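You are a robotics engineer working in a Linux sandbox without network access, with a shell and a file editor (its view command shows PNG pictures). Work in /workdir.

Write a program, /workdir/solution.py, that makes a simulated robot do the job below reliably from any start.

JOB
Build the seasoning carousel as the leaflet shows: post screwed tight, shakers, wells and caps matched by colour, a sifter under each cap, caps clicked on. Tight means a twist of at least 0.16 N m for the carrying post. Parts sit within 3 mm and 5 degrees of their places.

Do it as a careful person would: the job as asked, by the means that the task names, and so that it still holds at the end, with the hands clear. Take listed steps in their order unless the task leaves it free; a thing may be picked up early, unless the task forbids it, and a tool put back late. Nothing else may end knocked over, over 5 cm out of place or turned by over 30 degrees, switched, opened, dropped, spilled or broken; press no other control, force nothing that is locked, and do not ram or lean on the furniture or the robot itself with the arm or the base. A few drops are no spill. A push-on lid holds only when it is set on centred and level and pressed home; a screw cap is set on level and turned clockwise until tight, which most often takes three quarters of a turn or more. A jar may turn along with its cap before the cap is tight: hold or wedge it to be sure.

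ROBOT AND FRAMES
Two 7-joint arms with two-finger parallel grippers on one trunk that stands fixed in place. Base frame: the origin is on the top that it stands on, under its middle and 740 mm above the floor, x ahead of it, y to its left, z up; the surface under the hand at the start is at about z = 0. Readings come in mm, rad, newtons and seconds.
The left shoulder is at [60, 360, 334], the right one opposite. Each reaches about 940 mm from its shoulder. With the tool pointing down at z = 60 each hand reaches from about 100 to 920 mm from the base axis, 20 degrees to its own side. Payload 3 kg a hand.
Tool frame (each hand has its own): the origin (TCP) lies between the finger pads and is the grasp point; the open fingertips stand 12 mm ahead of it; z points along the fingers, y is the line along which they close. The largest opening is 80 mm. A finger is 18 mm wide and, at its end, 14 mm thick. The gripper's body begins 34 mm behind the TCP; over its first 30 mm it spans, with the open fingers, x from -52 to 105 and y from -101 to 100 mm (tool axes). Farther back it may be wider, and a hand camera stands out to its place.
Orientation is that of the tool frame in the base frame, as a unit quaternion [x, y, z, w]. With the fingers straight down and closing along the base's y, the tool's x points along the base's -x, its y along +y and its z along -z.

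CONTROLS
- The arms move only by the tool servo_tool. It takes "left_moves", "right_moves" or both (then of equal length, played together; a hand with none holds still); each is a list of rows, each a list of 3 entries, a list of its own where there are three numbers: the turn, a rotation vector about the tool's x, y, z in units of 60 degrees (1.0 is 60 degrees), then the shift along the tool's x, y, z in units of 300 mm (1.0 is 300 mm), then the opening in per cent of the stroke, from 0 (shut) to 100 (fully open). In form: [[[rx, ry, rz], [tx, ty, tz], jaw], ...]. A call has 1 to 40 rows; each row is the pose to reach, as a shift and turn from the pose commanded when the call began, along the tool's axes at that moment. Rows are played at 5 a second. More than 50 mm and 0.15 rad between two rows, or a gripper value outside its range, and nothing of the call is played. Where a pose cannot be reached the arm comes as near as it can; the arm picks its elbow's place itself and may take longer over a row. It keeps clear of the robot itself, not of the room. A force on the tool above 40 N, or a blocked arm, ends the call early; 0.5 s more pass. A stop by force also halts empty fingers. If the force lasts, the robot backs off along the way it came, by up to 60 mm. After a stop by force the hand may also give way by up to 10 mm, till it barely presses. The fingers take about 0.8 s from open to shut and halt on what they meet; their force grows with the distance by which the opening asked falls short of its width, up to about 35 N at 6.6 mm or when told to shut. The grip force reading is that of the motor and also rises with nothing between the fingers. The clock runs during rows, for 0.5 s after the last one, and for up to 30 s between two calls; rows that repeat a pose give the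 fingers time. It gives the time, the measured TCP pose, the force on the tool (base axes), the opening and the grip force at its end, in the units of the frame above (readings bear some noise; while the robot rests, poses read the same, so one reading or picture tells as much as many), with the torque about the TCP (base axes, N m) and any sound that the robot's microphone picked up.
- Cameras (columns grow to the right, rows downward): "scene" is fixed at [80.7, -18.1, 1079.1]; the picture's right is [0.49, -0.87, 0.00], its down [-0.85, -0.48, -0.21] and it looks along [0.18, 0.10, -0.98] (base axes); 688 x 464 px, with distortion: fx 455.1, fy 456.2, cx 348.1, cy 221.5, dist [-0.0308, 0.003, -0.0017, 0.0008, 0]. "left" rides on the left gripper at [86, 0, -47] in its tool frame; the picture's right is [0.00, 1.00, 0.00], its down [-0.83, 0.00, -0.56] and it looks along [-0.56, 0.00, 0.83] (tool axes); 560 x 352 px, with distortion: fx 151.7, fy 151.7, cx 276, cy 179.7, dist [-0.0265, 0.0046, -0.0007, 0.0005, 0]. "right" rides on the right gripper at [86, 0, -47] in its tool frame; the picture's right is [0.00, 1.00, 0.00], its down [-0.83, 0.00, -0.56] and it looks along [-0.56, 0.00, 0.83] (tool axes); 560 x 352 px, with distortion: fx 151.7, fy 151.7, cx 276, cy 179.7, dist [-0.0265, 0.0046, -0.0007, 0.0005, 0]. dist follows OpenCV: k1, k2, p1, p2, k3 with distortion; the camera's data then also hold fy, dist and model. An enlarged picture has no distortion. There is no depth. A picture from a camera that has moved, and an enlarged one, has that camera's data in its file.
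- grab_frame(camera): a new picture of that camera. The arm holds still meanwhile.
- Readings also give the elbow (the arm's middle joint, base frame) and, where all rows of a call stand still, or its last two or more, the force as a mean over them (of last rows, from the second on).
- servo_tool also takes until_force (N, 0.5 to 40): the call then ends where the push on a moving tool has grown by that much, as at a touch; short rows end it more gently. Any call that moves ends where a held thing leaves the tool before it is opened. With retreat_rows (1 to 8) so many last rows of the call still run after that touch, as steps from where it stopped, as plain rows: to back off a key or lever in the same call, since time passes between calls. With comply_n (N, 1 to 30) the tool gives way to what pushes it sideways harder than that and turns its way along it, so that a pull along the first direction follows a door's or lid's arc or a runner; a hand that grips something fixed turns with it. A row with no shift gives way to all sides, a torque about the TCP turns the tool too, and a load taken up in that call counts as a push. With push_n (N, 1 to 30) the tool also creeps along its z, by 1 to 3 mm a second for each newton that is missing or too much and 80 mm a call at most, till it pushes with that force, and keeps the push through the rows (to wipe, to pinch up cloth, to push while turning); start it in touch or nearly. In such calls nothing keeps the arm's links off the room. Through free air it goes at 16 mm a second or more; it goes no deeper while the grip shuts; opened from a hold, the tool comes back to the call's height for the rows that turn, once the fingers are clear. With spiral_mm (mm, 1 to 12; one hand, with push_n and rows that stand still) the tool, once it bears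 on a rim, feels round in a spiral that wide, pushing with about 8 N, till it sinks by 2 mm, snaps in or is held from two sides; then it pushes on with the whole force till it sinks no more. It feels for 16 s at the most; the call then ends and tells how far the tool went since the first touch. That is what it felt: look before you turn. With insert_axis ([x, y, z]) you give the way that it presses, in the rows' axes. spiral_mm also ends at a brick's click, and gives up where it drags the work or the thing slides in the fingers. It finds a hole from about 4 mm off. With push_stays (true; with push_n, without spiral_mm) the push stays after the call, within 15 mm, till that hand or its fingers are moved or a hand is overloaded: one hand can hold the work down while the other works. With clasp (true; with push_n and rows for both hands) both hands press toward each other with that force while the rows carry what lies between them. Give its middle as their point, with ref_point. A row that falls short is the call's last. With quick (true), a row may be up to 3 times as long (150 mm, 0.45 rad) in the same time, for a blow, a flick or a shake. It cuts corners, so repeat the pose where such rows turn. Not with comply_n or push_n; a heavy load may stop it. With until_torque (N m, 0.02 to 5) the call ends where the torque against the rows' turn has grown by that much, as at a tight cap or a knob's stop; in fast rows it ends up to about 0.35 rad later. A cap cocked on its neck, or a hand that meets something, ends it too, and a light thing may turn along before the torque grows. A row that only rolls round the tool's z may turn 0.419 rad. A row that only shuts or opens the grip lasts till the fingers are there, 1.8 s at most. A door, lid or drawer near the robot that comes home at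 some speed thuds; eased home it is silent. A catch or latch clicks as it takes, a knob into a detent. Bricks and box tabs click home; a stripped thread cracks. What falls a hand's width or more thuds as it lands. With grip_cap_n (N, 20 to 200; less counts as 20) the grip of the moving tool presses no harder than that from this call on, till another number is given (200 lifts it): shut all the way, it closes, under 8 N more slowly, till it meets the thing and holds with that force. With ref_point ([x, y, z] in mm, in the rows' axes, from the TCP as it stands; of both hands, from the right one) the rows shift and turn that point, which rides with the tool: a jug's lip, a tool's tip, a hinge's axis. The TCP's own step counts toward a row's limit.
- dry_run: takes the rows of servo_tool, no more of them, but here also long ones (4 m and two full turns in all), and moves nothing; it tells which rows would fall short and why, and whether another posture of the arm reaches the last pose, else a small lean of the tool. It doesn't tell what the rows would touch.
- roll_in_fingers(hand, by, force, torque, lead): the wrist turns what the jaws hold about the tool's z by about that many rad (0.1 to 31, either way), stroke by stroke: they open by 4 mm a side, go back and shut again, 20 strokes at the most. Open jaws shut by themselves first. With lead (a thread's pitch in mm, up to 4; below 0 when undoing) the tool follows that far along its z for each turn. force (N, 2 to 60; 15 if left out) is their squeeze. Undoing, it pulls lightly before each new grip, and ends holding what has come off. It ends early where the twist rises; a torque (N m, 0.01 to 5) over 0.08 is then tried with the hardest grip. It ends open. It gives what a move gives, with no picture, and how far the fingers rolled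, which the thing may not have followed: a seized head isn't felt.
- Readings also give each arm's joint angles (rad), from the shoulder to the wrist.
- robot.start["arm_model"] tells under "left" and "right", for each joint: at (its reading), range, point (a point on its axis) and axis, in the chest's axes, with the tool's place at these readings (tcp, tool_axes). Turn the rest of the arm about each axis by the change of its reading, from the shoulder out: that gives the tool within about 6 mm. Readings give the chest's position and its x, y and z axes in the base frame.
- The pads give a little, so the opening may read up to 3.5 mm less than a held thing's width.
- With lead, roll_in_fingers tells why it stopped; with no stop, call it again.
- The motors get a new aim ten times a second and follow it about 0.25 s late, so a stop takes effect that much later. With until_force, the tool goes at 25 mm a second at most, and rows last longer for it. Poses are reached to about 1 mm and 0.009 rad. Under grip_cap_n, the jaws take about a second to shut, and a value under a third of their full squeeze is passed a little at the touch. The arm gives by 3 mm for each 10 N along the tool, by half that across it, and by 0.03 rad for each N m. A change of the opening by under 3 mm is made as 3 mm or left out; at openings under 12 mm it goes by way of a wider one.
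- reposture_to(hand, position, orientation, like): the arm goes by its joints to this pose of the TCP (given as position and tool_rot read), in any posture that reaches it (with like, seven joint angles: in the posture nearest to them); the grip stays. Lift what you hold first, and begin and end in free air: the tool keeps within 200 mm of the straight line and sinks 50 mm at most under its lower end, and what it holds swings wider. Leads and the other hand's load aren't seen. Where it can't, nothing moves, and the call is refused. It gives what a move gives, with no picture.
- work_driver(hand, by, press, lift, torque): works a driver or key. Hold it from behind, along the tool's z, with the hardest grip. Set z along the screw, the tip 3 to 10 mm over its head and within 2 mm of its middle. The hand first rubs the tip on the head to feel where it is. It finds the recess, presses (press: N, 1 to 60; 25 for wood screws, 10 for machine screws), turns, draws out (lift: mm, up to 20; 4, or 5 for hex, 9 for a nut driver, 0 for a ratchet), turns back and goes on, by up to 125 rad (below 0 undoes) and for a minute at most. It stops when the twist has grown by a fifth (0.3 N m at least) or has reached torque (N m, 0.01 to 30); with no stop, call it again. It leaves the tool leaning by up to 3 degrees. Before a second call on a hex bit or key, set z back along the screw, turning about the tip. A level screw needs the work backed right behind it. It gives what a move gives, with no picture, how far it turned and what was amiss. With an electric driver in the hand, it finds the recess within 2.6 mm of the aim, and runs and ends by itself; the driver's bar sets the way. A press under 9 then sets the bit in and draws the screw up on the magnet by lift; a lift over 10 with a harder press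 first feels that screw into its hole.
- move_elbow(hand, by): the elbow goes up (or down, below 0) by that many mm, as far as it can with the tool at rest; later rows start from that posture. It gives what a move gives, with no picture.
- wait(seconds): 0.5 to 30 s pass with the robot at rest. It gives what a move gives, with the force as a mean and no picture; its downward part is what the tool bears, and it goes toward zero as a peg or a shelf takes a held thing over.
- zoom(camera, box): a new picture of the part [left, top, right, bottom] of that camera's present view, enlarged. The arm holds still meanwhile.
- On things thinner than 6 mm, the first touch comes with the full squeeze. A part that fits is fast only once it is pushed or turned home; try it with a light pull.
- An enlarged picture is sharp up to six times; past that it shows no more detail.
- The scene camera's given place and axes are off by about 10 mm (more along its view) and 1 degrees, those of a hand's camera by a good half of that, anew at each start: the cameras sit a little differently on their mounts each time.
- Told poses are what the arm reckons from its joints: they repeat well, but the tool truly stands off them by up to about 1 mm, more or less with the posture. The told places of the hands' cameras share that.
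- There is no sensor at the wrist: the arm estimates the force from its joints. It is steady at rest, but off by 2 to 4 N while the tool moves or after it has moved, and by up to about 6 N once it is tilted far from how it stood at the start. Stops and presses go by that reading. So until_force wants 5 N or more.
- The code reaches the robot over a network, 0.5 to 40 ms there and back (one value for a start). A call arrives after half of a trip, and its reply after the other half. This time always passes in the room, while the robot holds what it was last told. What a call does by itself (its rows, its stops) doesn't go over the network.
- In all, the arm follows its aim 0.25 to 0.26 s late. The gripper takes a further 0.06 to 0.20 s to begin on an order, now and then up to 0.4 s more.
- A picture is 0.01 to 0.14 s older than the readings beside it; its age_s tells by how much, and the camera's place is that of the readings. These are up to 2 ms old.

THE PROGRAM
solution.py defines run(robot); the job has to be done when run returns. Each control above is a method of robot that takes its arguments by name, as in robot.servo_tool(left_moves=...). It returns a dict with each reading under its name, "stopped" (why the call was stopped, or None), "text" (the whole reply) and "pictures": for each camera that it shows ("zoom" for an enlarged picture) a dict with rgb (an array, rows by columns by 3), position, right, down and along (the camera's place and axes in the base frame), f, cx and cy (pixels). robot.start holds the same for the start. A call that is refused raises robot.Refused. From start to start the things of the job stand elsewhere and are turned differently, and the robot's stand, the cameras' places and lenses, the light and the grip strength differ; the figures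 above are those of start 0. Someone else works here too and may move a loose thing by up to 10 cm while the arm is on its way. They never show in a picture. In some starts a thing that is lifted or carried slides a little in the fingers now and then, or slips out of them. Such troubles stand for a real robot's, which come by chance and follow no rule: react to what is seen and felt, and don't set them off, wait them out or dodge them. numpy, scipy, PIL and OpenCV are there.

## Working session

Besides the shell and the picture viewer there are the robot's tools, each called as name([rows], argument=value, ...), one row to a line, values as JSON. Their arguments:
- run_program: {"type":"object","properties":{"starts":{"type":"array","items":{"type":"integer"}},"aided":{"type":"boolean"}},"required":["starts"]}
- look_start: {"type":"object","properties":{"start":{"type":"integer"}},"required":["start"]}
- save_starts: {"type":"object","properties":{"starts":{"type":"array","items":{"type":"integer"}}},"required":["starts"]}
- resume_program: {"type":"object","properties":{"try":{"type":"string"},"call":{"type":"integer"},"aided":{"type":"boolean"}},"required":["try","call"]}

Start 0 reads:
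time_s: 0.0
left_position: [519.9, 425.0, 242.9]
left_tool_rot: [0.0, 1.0, -0.001, 0.0]
left_ft_force: [0.0, 0.0, 0.0]
left_ft_torque: [0.0, 0.0, 0.0]
left_width: 79.9
left_gripper_force: 0.1
left_joint angles: [-0.162, -0.122, 0.021, 2.463, 0.005, 0.803, -0.145]
left_elbow: [103.2, 365.1, 658.1]
right_position: [554.3, -77.3, 332.8]
right_tool_rot: [0.001, 1.0, 0.0, 0.001]
right_ft_force: [0.0, 0.0, 0.0]
right_ft_torque: [0.0, 0.0, 0.0]
right_width: 79.9
right_gripper_force: 0.0
right_joint angles: [0.443, 0.065, 0.079, 1.988, -0.007, 1.089, 0.527]
right_elbow: [150.0, -310.1, 643.9]
chest position: [0.1, -0.2, 333.9]
chest axes: [[1.0, -0.0004, 0.0], [0.0004, 1.0, 0.0], [0.0, 0.0, 1.0]]
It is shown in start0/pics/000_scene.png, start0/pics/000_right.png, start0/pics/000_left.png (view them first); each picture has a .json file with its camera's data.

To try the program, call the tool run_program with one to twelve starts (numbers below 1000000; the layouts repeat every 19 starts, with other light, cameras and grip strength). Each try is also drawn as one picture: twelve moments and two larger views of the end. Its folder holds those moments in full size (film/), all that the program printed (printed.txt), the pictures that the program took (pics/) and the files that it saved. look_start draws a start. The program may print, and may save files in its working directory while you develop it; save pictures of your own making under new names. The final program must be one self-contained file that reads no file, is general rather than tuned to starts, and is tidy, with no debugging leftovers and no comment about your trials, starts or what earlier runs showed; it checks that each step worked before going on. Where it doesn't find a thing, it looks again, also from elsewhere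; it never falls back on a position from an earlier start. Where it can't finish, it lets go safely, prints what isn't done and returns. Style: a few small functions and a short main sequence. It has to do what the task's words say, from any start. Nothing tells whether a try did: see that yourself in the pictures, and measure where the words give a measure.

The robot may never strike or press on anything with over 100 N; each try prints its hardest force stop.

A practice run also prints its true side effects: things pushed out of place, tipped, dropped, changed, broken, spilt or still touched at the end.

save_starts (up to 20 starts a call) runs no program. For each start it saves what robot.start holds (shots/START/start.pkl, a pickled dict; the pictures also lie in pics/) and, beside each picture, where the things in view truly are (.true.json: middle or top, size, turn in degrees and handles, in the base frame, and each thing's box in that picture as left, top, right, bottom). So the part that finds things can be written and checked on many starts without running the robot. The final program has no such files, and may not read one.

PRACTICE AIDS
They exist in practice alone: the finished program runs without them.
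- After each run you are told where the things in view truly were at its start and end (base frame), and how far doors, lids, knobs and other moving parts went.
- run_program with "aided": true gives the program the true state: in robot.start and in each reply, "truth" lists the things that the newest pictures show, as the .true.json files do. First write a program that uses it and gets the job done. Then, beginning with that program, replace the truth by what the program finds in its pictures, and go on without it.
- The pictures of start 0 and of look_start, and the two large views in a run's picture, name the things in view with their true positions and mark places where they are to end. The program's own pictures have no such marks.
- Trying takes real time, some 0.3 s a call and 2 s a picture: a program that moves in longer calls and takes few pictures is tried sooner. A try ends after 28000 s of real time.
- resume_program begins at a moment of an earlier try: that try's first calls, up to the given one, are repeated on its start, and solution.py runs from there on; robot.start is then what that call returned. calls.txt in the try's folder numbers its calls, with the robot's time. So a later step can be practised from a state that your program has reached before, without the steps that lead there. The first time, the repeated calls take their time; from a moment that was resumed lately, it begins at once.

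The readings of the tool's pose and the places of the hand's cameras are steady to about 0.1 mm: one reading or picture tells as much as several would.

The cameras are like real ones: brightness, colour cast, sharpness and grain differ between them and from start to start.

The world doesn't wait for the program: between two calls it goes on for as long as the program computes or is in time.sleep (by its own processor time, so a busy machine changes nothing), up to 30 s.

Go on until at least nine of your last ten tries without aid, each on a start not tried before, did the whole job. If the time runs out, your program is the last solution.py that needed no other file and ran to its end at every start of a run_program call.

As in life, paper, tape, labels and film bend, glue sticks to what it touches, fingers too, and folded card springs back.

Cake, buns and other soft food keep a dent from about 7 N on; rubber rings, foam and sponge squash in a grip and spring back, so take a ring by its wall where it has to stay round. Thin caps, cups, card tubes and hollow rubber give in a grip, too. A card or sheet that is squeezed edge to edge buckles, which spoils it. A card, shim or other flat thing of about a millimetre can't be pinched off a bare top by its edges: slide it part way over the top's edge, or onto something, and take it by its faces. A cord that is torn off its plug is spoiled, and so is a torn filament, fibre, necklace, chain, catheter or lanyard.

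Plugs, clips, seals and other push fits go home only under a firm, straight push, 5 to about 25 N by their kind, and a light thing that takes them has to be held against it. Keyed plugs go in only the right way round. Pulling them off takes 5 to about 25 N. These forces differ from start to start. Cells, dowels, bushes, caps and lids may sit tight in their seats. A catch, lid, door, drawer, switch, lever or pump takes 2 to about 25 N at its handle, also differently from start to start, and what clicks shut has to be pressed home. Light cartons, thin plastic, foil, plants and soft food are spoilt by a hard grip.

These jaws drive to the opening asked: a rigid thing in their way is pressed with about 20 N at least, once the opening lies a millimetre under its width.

```bash
cd /workdir; ls -laR . | head -50; cat start0/pics/*.json; nproc; python3 -c "import cv2, scipy, numpy; print(cv2.__version__, scipy.__version__, numpy.__version__)"
```

```text
.:
total 16
drwxr-xr-x  4 agent agent 4096 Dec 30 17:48 .
drwxr-xr-x 22 root  root  4096 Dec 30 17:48 ..
drwxr-xr-x  2 agent agent 4096 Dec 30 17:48 pics
drwxr-xr-x  3 agent agent 4096 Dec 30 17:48 start0

./pics:
total 8
drwxr-xr-x 2 agent agent 4096 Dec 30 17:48 .
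drwxr-xr-x 4 agent agent 4096 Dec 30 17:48 ..

./start0:
total 12
drwxr-xr-x 3 agent agent 4096 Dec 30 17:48 .
drwxr-xr-x 4 agent agent 4096 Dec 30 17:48 ..
drwxr-xr-x 2 agent agent 4096 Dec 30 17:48 pics

./start0/pics:
total 1024
drwxr-xr-x 2 agent agent   4096 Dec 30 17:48 .
drwxr-xr-x 3 agent agent   4096 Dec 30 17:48 ..
-rw-r--r-- 1 agent agent    270 Jan  1  1970 000_left.json
-rw-r--r-- 1 agent agent 300143 Jan  1  1970 000_left.png
-rw-r--r-- 1 agent agent    272 Jan  1  1970 000_right.json
-rw-r--r-- 1 agent agent 252152 Jan  1  1970 000_right.png
-rw-r--r-- 1 agent agent    270 Jan  1  1970 000_scene.json
-rw-r--r-- 1 agent agent 467756 Jan  1  1970 000_scene.png
{"position": [435.6, 425.3, 290.2], "right": [0.0006, 1.0, -0.002], "down": [0.8274, 0.0007, 0.5615], "along": [0.5615, -0.002, -0.8274], "f": 151.7, "cx": 276.0, "cy": 179.7, "fy": 151.7, "dist": [-0.0265, 0.0046, -0.0007, 0.0005, 0], "model": "radial", "age_s": 0.025}{"position": [468.1, -76.7, 379.4], "right": [0.0016, 1.0, -0.0015], "down": [0.8257, -0.0006, 0.5641], "along": [0.564, -0.0022, -0.8257], "f": 151.7, "cx": 276.0, "cy": 179.7, "fy": 151.7, "dist": [-0.0265, 0.0046, -0.0007, 0.0005, 0], "model": "radial", "age_s": 0.047}{"position": [80.7, -18.1, 1079.1], "right": [0.4882, -0.8727, 0.0], "down": [-0.854, -0.4777, -0.2062], "along": [0.18, 0.1007, -0.9785], "f": 455.1, "cx": 348.1, "cy": 221.5, "fy": 456.2, "dist": [-0.0308, 0.003, -0.0017, 0.0008, 0], "model": "radial", "age_s": 0.111}2
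4.12.0 1.16.1 2.3.5
```

View /workdir/start0/pics/000_scene.png

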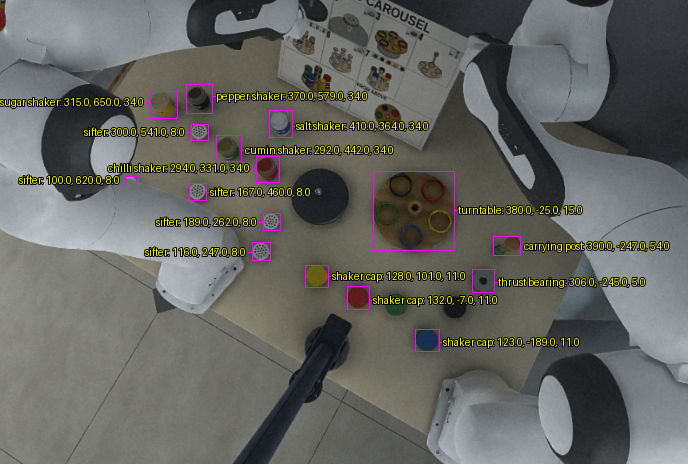

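View /workdir/start0/pics/000_right.png

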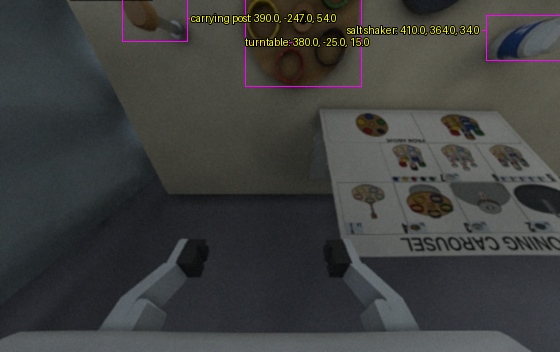

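View /workdir/start0/pics/000_left.png

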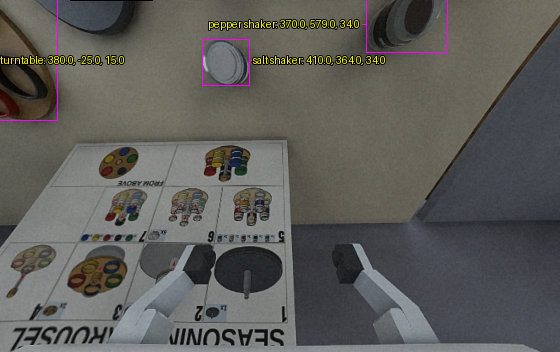

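save_starts(starts=[0,1,2,3,4,5,6,7,8,9,10,11,12,13,14,15,16,17,18])

```text
shots/0: start.pkl, pics/000_scene.true.json, pics/000_right.true.json, pics/000_left.true.json
shots/1: start.pkl, pics/000_scene.true.json, pics/000_right.true.json, pics/000_left.true.json
shots/2: start.pkl, pics/000_scene.true.json, pics/000_right.true.json, pics/000_left.true.json
shots/3: start.pkl, pics/000_scene.true.json, pics/000_right.true.json, pics/000_left.true.json
shots/4: start.pkl, pics/000_scene.true.json, pics/000_right.true.json, pics/000_left.true.json
shots/5: start.pkl, pics/000_scene.true.json, pics/000_right.true.json, pics/000_left.true.json
shots/6: start.pkl, pics/000_scene.true.json, pics/000_right.true.json, pics/000_left.true.json
shots/7: start.pkl, pics/000_scene.true.json, pics/000_right.true.json, pics/000_left.true.json
shots/8: start.pkl, pics/000_scene.true.json, pics/000_right.true.json, pics/000_left.true.json
shots/9: start.pkl, pics/000_scene.true.json, pics/000_right.true.json, pics/000_left.true.json
shots/10: start.pkl, pics/000_scene.true.json, pics/000_right.true.json, pics/000_left.true.json
shots/11: start.pkl, pics/000_scene.true.json, pics/000_right.true.json, pics/000_left.true.json
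shots/12: start.pkl, pics/000_scene.true.json, pics/000_right.true.json, pics/000_left.true.json
shots/13: start.pkl, pics/000_scene.true.json, pics/000_right.true.json, pics/000_left.true.json
shots/14: start.pkl, pics/000_scene.true.json, pics/000_right.true.json, pics/000_left.true.json
shots/15: start.pkl, pics/000_scene.true.json, pics/000_right.true.json, pics/000_left.true.json
shots/16: start.pkl, pics/000_scene.true.json, pics/000_right.true.json, pics/000_left.true.json
shots/17: start.pkl, pics/000_scene.true.json, pics/000_right.true.json, pics/000_left.true.json
shots/18: start.pkl, pics/000_scene.true.json, pics/000_right.true.json, pics/000_left.true.json
```

```bash
cd /workdir; cat > solution.py <<'EOF'
import numpy as np, pickle, json
from PIL import Image
def run(robot):
    s = robot.start
    print({k:(v if k not in ('pictures',) else list(v)) for k,v in s.items()})
    for k,p in s['pictures'].items():
        print(k, {a:b for a,b in p.items() if a!='rgb'})
    print([m for m in dir(robot)])
    for cam, box in [('scene',[270,0,470,150]),('left',[0,130,300,352]),('left',[150,140,300,250]),('left',[150,230,300,330]),('left',[0,230,150,330]),('left',[30,140,180,250]),
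                     ('scene',[280,150,390,240]),('scene',[360,160,470,260]),('scene',[450,220,560,310]),('scene',[180,100,300,200]),('scene',[290,250,450,360])]:
        r = robot.zoom(camera=cam, box=box)
        p = r['pictures']['zoom']
        print(cam, box, p['rgb'].shape, {a:b for a,b in p.items() if a!='rgb'}, r['text'])
EOF
```

```text
(no output)
```

run_program(starts=[0], aided=true)

```text
start 0: the program ran to its end; ended at 0 s after 11 calls; force stops 0; side effects: none; picture: runs/002_start0/film.png
truly, at the start (base frame, mm): thrust bearing middle [306.0, -245.0, 5.0], turned -78.0 degrees; turntable middle [380.0, -25.0, 15.0], turned -70.0 degrees; salt shaker middle [410.0, 364.0, 34.0], turned -75.0 degrees; sifter middle [116.0, 247.0, 8.0], turned -111.0 degrees; sugar shaker middle [315.0, 650.0, 34.0], turned -108.0 degrees; sifter middle [189.0, 262.0, 8.0], turned -74.0 degrees; chilli shaker middle [294.0, 331.0, 34.0], turned -97.0 degrees; sifter middle [167.0, 460.0, 8.0], turned -95.0 degrees; pepper shaker middle [370.0, 579.0, 34.0], turned -92.0 degrees; sifter middle [300.0, 541.0, 8.0], turned -82.0 degrees; cumin shaker middle [292.0, 442.0, 34.0], turned -85.0 degrees; sifter middle [100.0, 620.0, 8.0], turned -94.0 degrees; carrying post middle [390.0, -247.0, 54.0], turned -66.0 degrees; shaker cap middle [123.0, -189.0, 11.0], turned -85.0 degrees; shaker cap middle [128.0, 101.0, 11.0], turned -90.0 degrees; shaker cap middle [132.0, -7.0, 11.0], turned -95.0 degrees
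truly, at the end (base frame, mm): thrust bearing middle [306.0, -245.0, 5.0], turned -78.0 degrees; turntable middle [380.0, -25.0, 15.0], turned -70.0 degrees; salt shaker middle [410.0, 364.0, 34.0], turned -75.0 degrees; sifter middle [116.0, 247.0, 8.0], turned -111.0 degrees; sugar shaker middle [315.0, 650.0, 34.0], turned -108.0 degrees; sifter middle [189.0, 262.0, 8.0], turned -74.0 degrees; chilli shaker middle [294.0, 331.0, 34.0], turned -97.0 degrees; sifter middle [167.0, 460.0, 8.0], turned -95.0 degrees; pepper shaker middle [370.0, 579.0, 34.0], turned -92.0 degrees; sifter middle [300.0, 541.0, 8.0], turned -82.0 degrees; cumin shaker middle [292.0, 442.0, 34.0], turned -85.0 degrees; sifter middle [100.0, 620.0, 8.0], turned -94.0 degrees; carrying post middle [390.0, -247.0, 54.0], turned -66.0 degrees; shaker cap middle [123.0, -189.0, 11.0], turned -85.0 degrees; shaker cap middle [128.0, 101.0, 11.0], turned -90.0 degrees; shaker cap middle [132.0, -7.0, 11.0], turned -95.0 degrees
': array([435.4, 425.5, 290.2]), 'right': array([ 1.0e-04,  1.0e+00, -1.7e-03]), 'down': array([0.8277, 0.001 , 0.5612]), 'along': array([ 0.5612, -0.0015, -0.8277]), 'f': 503.6, 'cx': 456.2, 'cy': -167.6, 'age_s': 0.028} 3.32 times; it has an f, cx and cy of its own
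left [0, 230, 150, 330] (350, 560, 3) {'position': array([435.4, 425.5, 290.2]), 'right': array([ 0.    ,  1.    , -0.0017]), 'down': array([0.8277, 0.001 , 0.5612]), 'along': array([ 0.5612, -0.0015, -0.8277]), 'f': 502.8, 'cx': 968.7, 'cy': -170.5, 'age_s': 0.048} 3.31 times; it has an f, cx and cy of its own
left [30, 140, 180, 250] (350, 560, 3) {'position': array([435.4, 425.5, 290.2]), 'right': array([ 0.    ,  1.    , -0.0017]), 'down': array([0.8277, 0.001 , 0.5612]), 'along': array([ 0.5612, -0.0015, -0.8277]), 'f': 463.4, 'cx': 820.0, 'cy': 125.2, 'age_s': 0.025} 3.05 times; it has an f, cx and cy of its own
scene [280, 150, 390, 240] (459, 688, 3) {'position': array([  80.7,  -18.1, 1079.1]), 'right': array([ 0.4882, -0.8727,  0.    ]), 'down': array([-0.854 , -0.4777, -0.2062]), 'along': array([ 0.18  ,  0.1007, -0.9785]), 'f': 2323.6, 'cx': 410.9, 'cy': 364.1, 'age_s': 0.077} 5.11 times; it has an f, cx and cy of its own
scene [360, 160, 470, 260] (459, 688, 3) {'position': array([  80.7,  -18.1, 1079.1]), 'right': array([ 0.4882, -0.8727,  0.    ]), 'down': array([-0.854 , -0.4777, -0.2062]), 'along': array([ 0.18  ,  0.1007, -0.9785]), 'f': 2088.4, 'cx': 36.3, 'cy': 281.6, 'age_s': 0.107} 4.59 times; it has an f, cx and cy of its own
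scene [450, 220, 560, 310] (459, 688, 3) {'position': array([  80.7,  -18.1, 1079.1]), 'right': array([ 0.4882, -0.8727,  0.    ]), 'down': array([-0.854 , -0.4777, -0.2062]), 'along': array([ 0.18  ,  0.1007, -0.9785]), 'f': 2303.4, 'cx': -454.5, 'cy': 7.4, 'age_s': 0.05} 5.06 times; it has an f, cx and cy of its own
scene [180, 100, 300, 200] (459, 688, 3) {'position': array([  80.7,  -18.1, 1079.1]), 'right': array([ 0.4882, -0.8727,  0.    ]), 'down': array([-0.854 , -0.4777, -0.2062]), 'along': array([ 0.18  ,  0.1007, -0.9785]), 'f': 2081.1, 'cx': 840.9, 'cy': 556.7, 'age_s': 0.07} 4.57 times; it has an f, cx and cy of its own
scene [290, 250, 450, 360] (459, 688, 3) {'position': array([  80.7,  -18.1, 1079.1]), 'right': array([ 0.4882, -0.8727,  0.    ]), 'down': array([-0.854 , -0.4777, -0.2062]), 'along': array([ 0.18  ,  0.1007, -0.9785]), 'f': 1888.9, 'cx': 252.6, 'cy': -118.1, 'age_s': 0.08} 4.15 times; it has an f, cx and cy of its own
```

```bash
cd /workdir; ls -R runs/002_start0; cat runs/002_start0/printed.txt | head -c 9000; echo; cat shots/0/pics/000_scene.true.json
```

```text
runs/002_start0:
calls.txt
film
film.png
pics
printed.txt
solution.py

runs/002_start0/film:
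00_0s.png
01_0s.png
02_0s.png
03_0s.png
04_0s.png
05_0s.png
06_0s.png
07_0s.png
08_0s.png
09_0s.png
10_0s.png
11_0s.png

runs/002_start0/pics:
000_left.json
000_left.png
000_right.json
000_right.png
000_scene.json
000_scene.png
001_zoom.json
001_zoom.png
002_zoom.json
002_zoom.png
003_zoom.json
003_zoom.png
004_zoom.json
004_zoom.png
005_zoom.json
005_zoom.png
006_zoom.json
006_zoom.png
007_zoom.json
007_zoom.png
008_zoom.json
008_zoom.png
009_zoom.json
009_zoom.png
010_zoom.json
010_zoom.png
011_zoom.json
011_zoom.png
{'stopped': None, 'text': 'time_s: 0.0\nleft_position: [519.9, 425.0, 242.9]\nleft_tool_rot: [0.0, 1.0, -0.001, 0.0]\nleft_ft_force: [0.0, 0.0, 0.0]\nleft_ft_torque: [0.0, 0.0, 0.0]\nleft_width: 79.9\nleft_gripper_force: 0.1\nleft_joint angles: [-0.162, -0.122, 0.021, 2.463, 0.005, 0.803, -0.145]\nleft_elbow: [103.2, 365.1, 658.1]\nright_position: [554.3, -77.3, 332.8]\nright_tool_rot: [0.001, 1.0, 0.0, 0.001]\nright_ft_force: [0.0, 0.0, 0.0]\nright_ft_torque: [0.0, 0.0, 0.0]\nright_width: 79.9\nright_gripper_force: 0.0\nright_joint angles: [0.443, 0.065, 0.079, 1.988, -0.007, 1.089, 0.527]\nright_elbow: [150.0, -310.1, 643.9]\nchest position: [0.1, -0.2, 333.9]\nchest axes: [[1.0, -0.0004, 0.0], [0.0004, 1.0, 0.0], [0.0, 0.0, 1.0]]', 'time_s': 0.0, 'left_position': [519.9, 425.0, 242.9], 'left_tool_rot': [0.0, 1.0, -0.001, 0.0], 'left_ft_force': [0.0, 0.0, 0.0], 'left_ft_torque': [0.0, 0.0, 0.0], 'left_width': 79.9, 'left_gripper_force': 0.1, 'left_joint angles': [-0.162, -0.122, 0.021, 2.463, 0.005, 0.803, -0.145], 'left_elbow': [103.2, 365.1, 658.1], 'right_position': [554.3, -77.3, 332.8], 'right_tool_rot': [0.001, 1.0, 0.0, 0.001], 'right_ft_force': [0.0, 0.0, 0.0], 'right_ft_torque': [0.0, 0.0, 0.0], 'right_width': 79.9, 'right_gripper_force': 0.0, 'right_joint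 angles': [0.443, 0.065, 0.079, 1.988, -0.007, 1.089, 0.527], 'right_elbow': [150.0, -310.1, 643.9], 'chest position': [0.1, -0.2, 333.9], 'chest axes': [[1.0, -0.0004, 0.0], [0.0004, 1.0, 0.0], [0.0, 0.0, 1.0]], 'truth': [{'name': 'thrust bearing', 'centre': [306.0, -245.0, 5.0], 'size': [52.0, 52.0, 9.0], 'yaw': -78.0, 'tilt': 0, 'foot_top_z': [0.0, 9.0]}, {'name': 'turntable', 'centre': [380.0, -25.0, 15.0], 'size': [196.0, 196.0, 30.0], 'yaw': -70.0, 'tilt': 0, 'foot_top_z': [0.0, 30.0]}, {'name': 'salt shaker', 'centre': [410.0, 364.0, 34.0], 'size': [46.0, 46.0, 68.0], 'yaw': -75.0, 'tilt': 0, 'foot_top_z': [0.0, 68.0]}, {'name': 'sifter', 'centre': [116.0, 247.0, 8.0], 'size': [41.0, 41.0, 15.0], 'yaw': -111.0, 'tilt': 0, 'foot_top_z': [0.0, 15.0]}, {'name': 'sugar shaker', 'centre': [315.0, 650.0, 34.0], 'size': [46.0, 46.0, 68.0], 'yaw': -108.0, 'tilt': 0, 'foot_top_z': [0.0, 68.0]}, {'name': 'sifter', 'centre': [189.0, 262.0, 8.0], 'size': [41.0, 41.0, 15.0], 'yaw': -74.0, 'tilt': 0, 'foot_top_z': [0.0, 15.0]}, {'name': 'chilli shaker', 'centre': [294.0, 331.0, 34.0], 'size': [46.0, 46.0, 68.0], 'yaw': -97.0, 'tilt': 0, 'foot_top_z': [0.0, 68.0]}, {'name': 'sifter', 'centre': [167.0, 460.0, 8.0], 'size': [41.0, 41.0, 15.0], 'yaw': -95.0, 'tilt': 0, 'foot_top_z': [0.0, 15.0]}, {'name': 'pepper shaker', 'centre': [370.0, 579.0, 34.0], 'size': [46.0, 46.0, 68.0], 'yaw': -92.0, 'tilt': 0, 'foot_top_z': [0.0, 68.0]}, {'name': 'sifter', 'centre': [300.0, 541.0, 8.0], 'size': [41.0, 41.0, 15.0], 'yaw': -82.0, 'tilt': 0, 'foot_top_z': [0.0, 15.0]}, {'name': 'cumin shaker', 'centre': [292.0, 442.0, 34.0], 'size': [46.0, 46.0, 68.0], 'yaw': -85.0, 'tilt': 0, 'foot_top_z': [0.0, 68.0]}, {'name': 'sifter', 'centre': [100.0, 620.0, 8.0], 'size': [41.0, 41.0, 15.0], 'yaw': -94.0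, 'tilt': 0, 'foot_top_z': [0.0, 15.0]}, {'name': 'carrying post', 'centre': [390.0, -247.0, 54.0], 'size': [32.0, 32.0, 108.0], 'yaw': -66.0, 'tilt': 0, 'foot_top_z': [0.0, 108.0]}, {'name': 'shaker cap', 'centre': [123.0, -189.0, 11.0], 'size': [50.0, 50.0, 23.0], 'yaw': -85.0, 'tilt': 0, 'foot_top_z': [0.0, 23.0]}, {'name': 'shaker cap', 'centre': [128.0, 101.0, 11.0], 'size': [50.0, 50.0, 23.0], 'yaw': -90.0, 'tilt': 0, 'foot_top_z': [0.0, 23.0]}, {'name': 'shaker cap', 'centre': [132.0, -7.0, 11.0], 'size': [50.0, 50.0, 23.0], 'yaw': -95.0, 'tilt': 0, 'foot_top_z': [0.0, 23.0]}], 'pictures': ['scene', 'right', 'left'], 'arm_model': {'left': {'at': [-0.16266, -0.12305, 0.02129, 2.46283, 0.00506, 0.80268, -0.14504], 'range': [[-2.86234, 2.86234], [-1.72788, 1.72788], [-2.86234, 2.86234], [0.10472, 3.03687], [-2.86234, 2.86234], [-0.57596, 3.12414], [-3.64774, 2.07694]], 'point': [[60.0, 360.0, 0.0], [60.0, 360.0, 0.0], [21.7, 353.7, 313.6], [102.8, 365.2, 323.8], [432.7, 412.8, 116.0], [432.7, 412.8, 116.0], [519.7, 425.4, 8.9]], 'axis': [[0.0, 0.0, -1.0], [-0.1619, 0.9868, 0.0], [0.121, 0.0199, -0.9924], [-0.141, 0.99, 0.0026], [-0.7111, -0.1031, 0.6955], [-0.1445, 0.9895, -0.001], [0.0007, 0.0012, 1.0]], 'slides': [False, False, False, False, False, False, False], 'tcp': [519.6, 425.3, -91.1], 'tool_axes': [[-1.0, 0.0001, 0.0007], [0.0001, 1.0, -0.0012], [-0.0007, -0.0012, -1.0]]}, 'right': {'at': [0.44262, 0.06423, 0.07906, 1.98758, -0.00768, 1.08856, 0.52639], 'range': [[-2.86234, 2.86234], [-1.72788, 1.72788], [-2.86234, 2.86234], [0.10472, 3.03687], [-2.86234, 2.86234], [-0.57596, 3.12414], [-3.64774, 2.07694]], 'point': [[60.0, -360.0, 0.0], [60.0, -360.0, 0.0], [78.3, -351.3, 315.4], [149.7, -310.3, 310.1], [477.7, -121.2, 205.6], [477.7, -121.2, 205.6], [554.1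, -77.1, 98.8]], 'axis': [[0.0, 0.0, 1.0], [-0.4283, 0.9036, 0.0], [0.058, 0.0275, 0.9979], [-0.4982, 0.867, 0.0051], [0.7676, 0.4438, -0.4625], [-0.5014, 0.8652, -0.0018], [0.0021, -0.0009, -1.0]], 'slides': [False, False, False, False, False, False, False], 'tcp': [554.3, -77.2, -1.2], 'tool_axes': [[-1.0, 0.0012, -0.0021], [0.0012, 1.0, -0.0009], [0.0021, -0.0009, -1.0]]}}}
scene {'position': array([  80.7,  -18.1, 1079.1]), 'right': array([ 0.4882, -0.8727,  0.    ]), 'down': array([-0.854 , -0.4777, -0.2062]), 'along': array([ 0.18  ,  0.1007, -0.9785]), 'f': 455.1, 'cx': 348.1, 'cy': 221.5, 'fy': 456.2, 'dist': array([-0.0308,  0.003 , -0.0017,  0.0008,  0.    ]), 'model': 'radial', 'age_s': 0.111}
right {'position': array([468.1, -76.7, 379.4]), 'right': array([ 0.0016,  1.    , -0.0015]), 'down': array([ 8.257e-01, -6.000e-04,  5.641e-01]), 'along': array([ 0.564 , -0.0022, -0.8257]), 'f': 151.7, 'cx': 276.0, 'cy': 179.7, 'fy': 151.7, 'dist': array([-0.0265,  0.0046, -0.0007,  0.0005,  0.    ]), 'model': 'radial', 'age_s': 0.047}
left {'position': array([435.6, 425.3, 290.2]), 'right': array([ 6.e-04,  1.e+00, -2.e-03]), 'down': array([8.274e-01, 7.000e-04, 5.615e-01]), 'along': array([ 0.5615, -0.002 , -0.8274]), 'f': 151.7, 'cx': 276.0, 'cy': 179.7, 'fy': 151.7, 'dist': array([-0.0265,  0.0046, -0.0007,  0.0005,  0.    ]), 'model': 'radial', 'age_s': 0.025}
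['Refused', '__class__', '__delattr__', '__dict__', '__dir__', '__doc__', '__eq__', '__firstlineno__', '__format__', '__ge__', '__getattr__', '__getattribute__', '__getstate__', '__gt__', '__hash__', '__init__', '__init_subclass__', '__le__', '__lt__', '__module__', '__ne__', '__new__', '__reduce__', '__reduce_ex__', '__repr__', '__setattr__', '__sizeof__', '__static_attributes__', '__str__', '__subclasshook__', '__weakref__', '_answer', '_n', 'start']
scene [270, 0, 470, 150] (459, 688, 3) {'position': array([  80.7,  -18.1, 1079.1]), 'right': array([ 0.4882, -0.8727,  0.    ]), 'down': array([-0.854 , -0.4777, -0.2062]), 'along': array([ 0.18  ,  0.1007, -0.9785]), 'f': 1382.6, 'cx': 277.2, 'cy': 675.3, 'age_s': 0.084} 3.04 times; it has an f, cx and cy of its own
left [0, 130, 300, 352] (350, 560, 3) {'position': array([435.4, 425.4, 290.2]), 'right': array([ 2.0e-04,  1.0e+00, -1.7e-03]), 'down': array([0.8276, 0.0009, 0.5612]), 'along': array([ 0.5612, -0.0016, -0.8276]), 'f': 230.4, 'cx': 451.9, 'cy': 77.6, 'age_s': 0.042} 1.52 times; it has an f, cx and cy of its own
left [150, 140, 300, 250] (350, 560, 3) {'position': array([435.4, 425.4, 290.2]), 'right': array([ 1.0e-04,  1.0e+00, -1.7e-03]), 'down': array([0.8276, 0.0009, 0.5612]), 'along': array([ 0.5612, -0.0016, -0.8277]), 'f': 472.5, 'cx': 443.0, 'cy': 125.5, 'age_s': 0.052} 3.11 times; it has an f, cx and cy of its own
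left [150, 230, 300, 330] (350, 560, 3) {'position': array([435.4, 425.5, 290.2]), 'right': array([ 1.0e-04,  1.0e+00, -1.7e-03]), 'down': array([0.8277, 0.001 , 0.5612]), 'along': array([ 0.5612, -0.0015, -0.8277]), 'f': 503.6, 'cx': 456.2, 'cy': -167.6, 'age_s': 0.028} 3.32 times; it has an f, cx and cy of its own
left [0, 230, 150, 330] (350, 560, 3) {'position': array([435.4, 425.5, 290.2]), 'right': array([ 0.    ,  1.    , -0.0017]), 'down': array([0.8277, 0.001 , 0.5612]), 'along': array([ 0.5612, -0.0015, -0.8277]), 'f': 502.8, 'cx': 968.7, 'cy': -170.5, 'age_s': 0.048} 3.31 times; it has an f, cx and cy of its own
left [30, 140, 180, 250] (350, 560, 3) {'position': array([435.4, 425.5, 290.2]), 'right': array([ 0.    ,  1.    , -0.0017]), 'down': array([0.8277, 0.001 , 0.5612]), 'along': array([ 0.5612, -0.0015, -0.8277]), 'f': 463.4, 'cx': 820.0, 'cy': 125.2, 'age_s': 0.025} 3.05 times; it has an f, cx and cy of its own
scene [280, 150, 390, 240] (459, 688, 3) {'position': array([  80.7,  -18.1, 1079.1]), 'right': array([ 0.4882, -0.8727,  0.    ]), 'down': array([-0.854 , -0.4777, -0.2062]), 'along': array([ 0.18  ,  0.1007, -0.9785]), 'f': 2323.6, 'cx': 410.9, 'cy': 364.1, 'age_s': 0.077} 5.11 times; it has an f, cx and cy of its own
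scene [360, 160, 470, 260] (459, 688, 3) {
{"time_s": 0.0, "things": [{"name": "thrust bearing", "centre": [306.0, -245.0, 5.0], "size": [52.0, 52.0, 9.0], "yaw": -78.0, "tilt": 0, "foot_top_z": [0.0, 9.0], "box": [472, 269, 494, 292]}, {"name": "turntable", "centre": [380.0, -25.0, 15.0], "size": [196.0, 196.0, 30.0], "yaw": -70.0, "tilt": 0, "foot_top_z": [0.0, 30.0], "box": [373, 171, 454, 250]}, {"name": "salt shaker", "centre": [410.0, 364.0, 34.0], "size": [46.0, 46.0, 68.0], "yaw": -75.0, "tilt": 0, "foot_top_z": [0.0, 68.0], "box": [269, 110, 292, 137]}, {"name": "sifter", "centre": [116.0, 247.0, 8.0], "size": [41.0, 41.0, 15.0], "yaw": -111.0, "tilt": 0, "foot_top_z": [0.0, 15.0], "box": [252, 242, 270, 260]}, {"name": "sugar shaker", "centre": [315.0, 650.0, 34.0], "size": [46.0, 46.0, 68.0], "yaw": -108.0, "tilt": 0, "foot_top_z": [0.0, 68.0], "box": [150, 91, 177, 118]}, {"name": "sifter", "centre": [189.0, 262.0, 8.0], "size": [41.0, 41.0, 15.0], "yaw": -74.0, "tilt": 0, "foot_top_z": [0.0, 15.0], "box": [263, 213, 280, 230]}, {"name": "chilli shaker", "centre": [294.0, 331.0, 34.0], "size": [46.0, 46.0, 68.0], "yaw": -97.0, "tilt": 0, "foot_top_z": [0.0, 68.0], "box": [256, 156, 279, 182]}, {"name": "sifter", "centre": [167.0, 460.0, 8.0], "size": [41.0, 41.0, 15.0], "yaw": -95.0, "tilt": 0, "foot_top_z": [0.0, 15.0], "box": [189, 183, 206, 200]}, {"name": "pepper shaker", "centre": [370.0, 579.0, 34.0], "size": [46.0, 46.0, 68.0], "yaw": -92.0, "tilt": 0, "foot_top_z": [0.0, 68.0], "box": [186, 84, 212, 113]}, {"name": "sifter", "centre": [300.0, 541.0, 8.0], "size": [41.0, 41.0, 15.0], "yaw": -82.0, "tilt": 0, "foot_top_z": [0.0, 15.0], "box": [191, 124, 208, 140]}, {"name": "cumin shaker", "centre": [292.0, 442.0, 34.0], "size": [46.0, 46.0, 68.0], "yaw":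 -85.0, "tilt": 0, "foot_top_z": [0.0, 68.0], "box": [216, 135, 241, 161]}, {"name": "sifter", "centre": [100.0, 620.0, 8.0], "size": [41.0, 41.0, 15.0], "yaw": -94.0, "tilt": 0, "foot_top_z": [0.0, 15.0], "box": [126, 176, 138, 181]}, {"name": "carrying post", "centre": [390.0, -247.0, 54.0], "size": [32.0, 32.0, 108.0], "yaw": -66.0, "tilt": 0, "foot_top_z": [0.0, 108.0], "box": [493, 236, 520, 255]}, {"name": "shaker cap", "centre": [123.0, -189.0, 11.0], "size": [50.0, 50.0, 23.0], "yaw": -85.0, "tilt": 0, "foot_top_z": [0.0, 23.0], "box": [415, 329, 439, 351]}, {"name": "shaker cap", "centre": [128.0, 101.0, 11.0], "size": [50.0, 50.0, 23.0], "yaw": -90.0, "tilt": 0, "foot_top_z": [0.0, 23.0], "box": [305, 265, 328, 287]}, {"name": "shaker cap", "centre": [132.0, -7.0, 11.0], "size": [50.0, 50.0, 23.0], "yaw": -95.0, "tilt": 0, "foot_top_z": [0.0, 23.0], "box": [347, 286, 369, 309]}]}
```

```bash
cd /workdir; mkdir -p tmp; cat > mont.py <<'EOF'
import sys, cv2, numpy as np
def mont(files, out, cols=2, scale=1.0, rot=False, gamma=1.0):
    ims=[cv2.imread(f) if isinstance(f,str) else f for f in files]
    if rot: ims=[i[::-1,::-1].copy() for i in ims]
    if gamma!=1: ims=[(255*(i/255.)**gamma).astype(np.uint8) for i in ims]
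    ims=[cv2.resize(i,None,fx=scale,fy=scale,interpolation=cv2.INTER_CUBIC if scale>1 else cv2.INTER_AREA) for i in ims]
    h=max(i.shape[0] for i in ims); w=max(i.shape[1] for i in ims)
    rows=(len(ims)+cols-1)//cols
    M=np.zeros((rows*h,cols*w,3),np.uint8)
    for k,i in enumerate(ims):
        M[k//cols*h:k//cols*h+i.shape[0],k%cols*w:k%cols*w+i.shape[1]]=i
    cv2.imwrite(out,M)
if __name__=='__main__':
    import argparse
    ap=argparse.ArgumentParser(); ap.add_argument('out'); ap.add_argument('files',nargs='+')
    ap.add_argument('-c',type=int,default=2); ap.add_argument('-s',type=float,default=1.0); ap.add_argument('-r',action='store_true'); ap.add_argument('-g',type=float,default=1.0)
    a=ap.parse_args(); mont(a.files,a.out,a.c,a.s,a.r,a.g)
EOF
P=runs/002_start0/pics
python3 mont.py tmp/a.png $P/003_zoom.png $P/006_zoom.png $P/004_zoom.png $P/005_zoom.png -r -s 1.4 -g 0.7
python3 mont.py tmp/b.png $P/001_zoom.png $P/007_zoom.png $P/008_zoom.png $P/009_zoom.png $P/010_zoom.png $P/011_zoom.png -g 0.7
```

```text
(no output)
```

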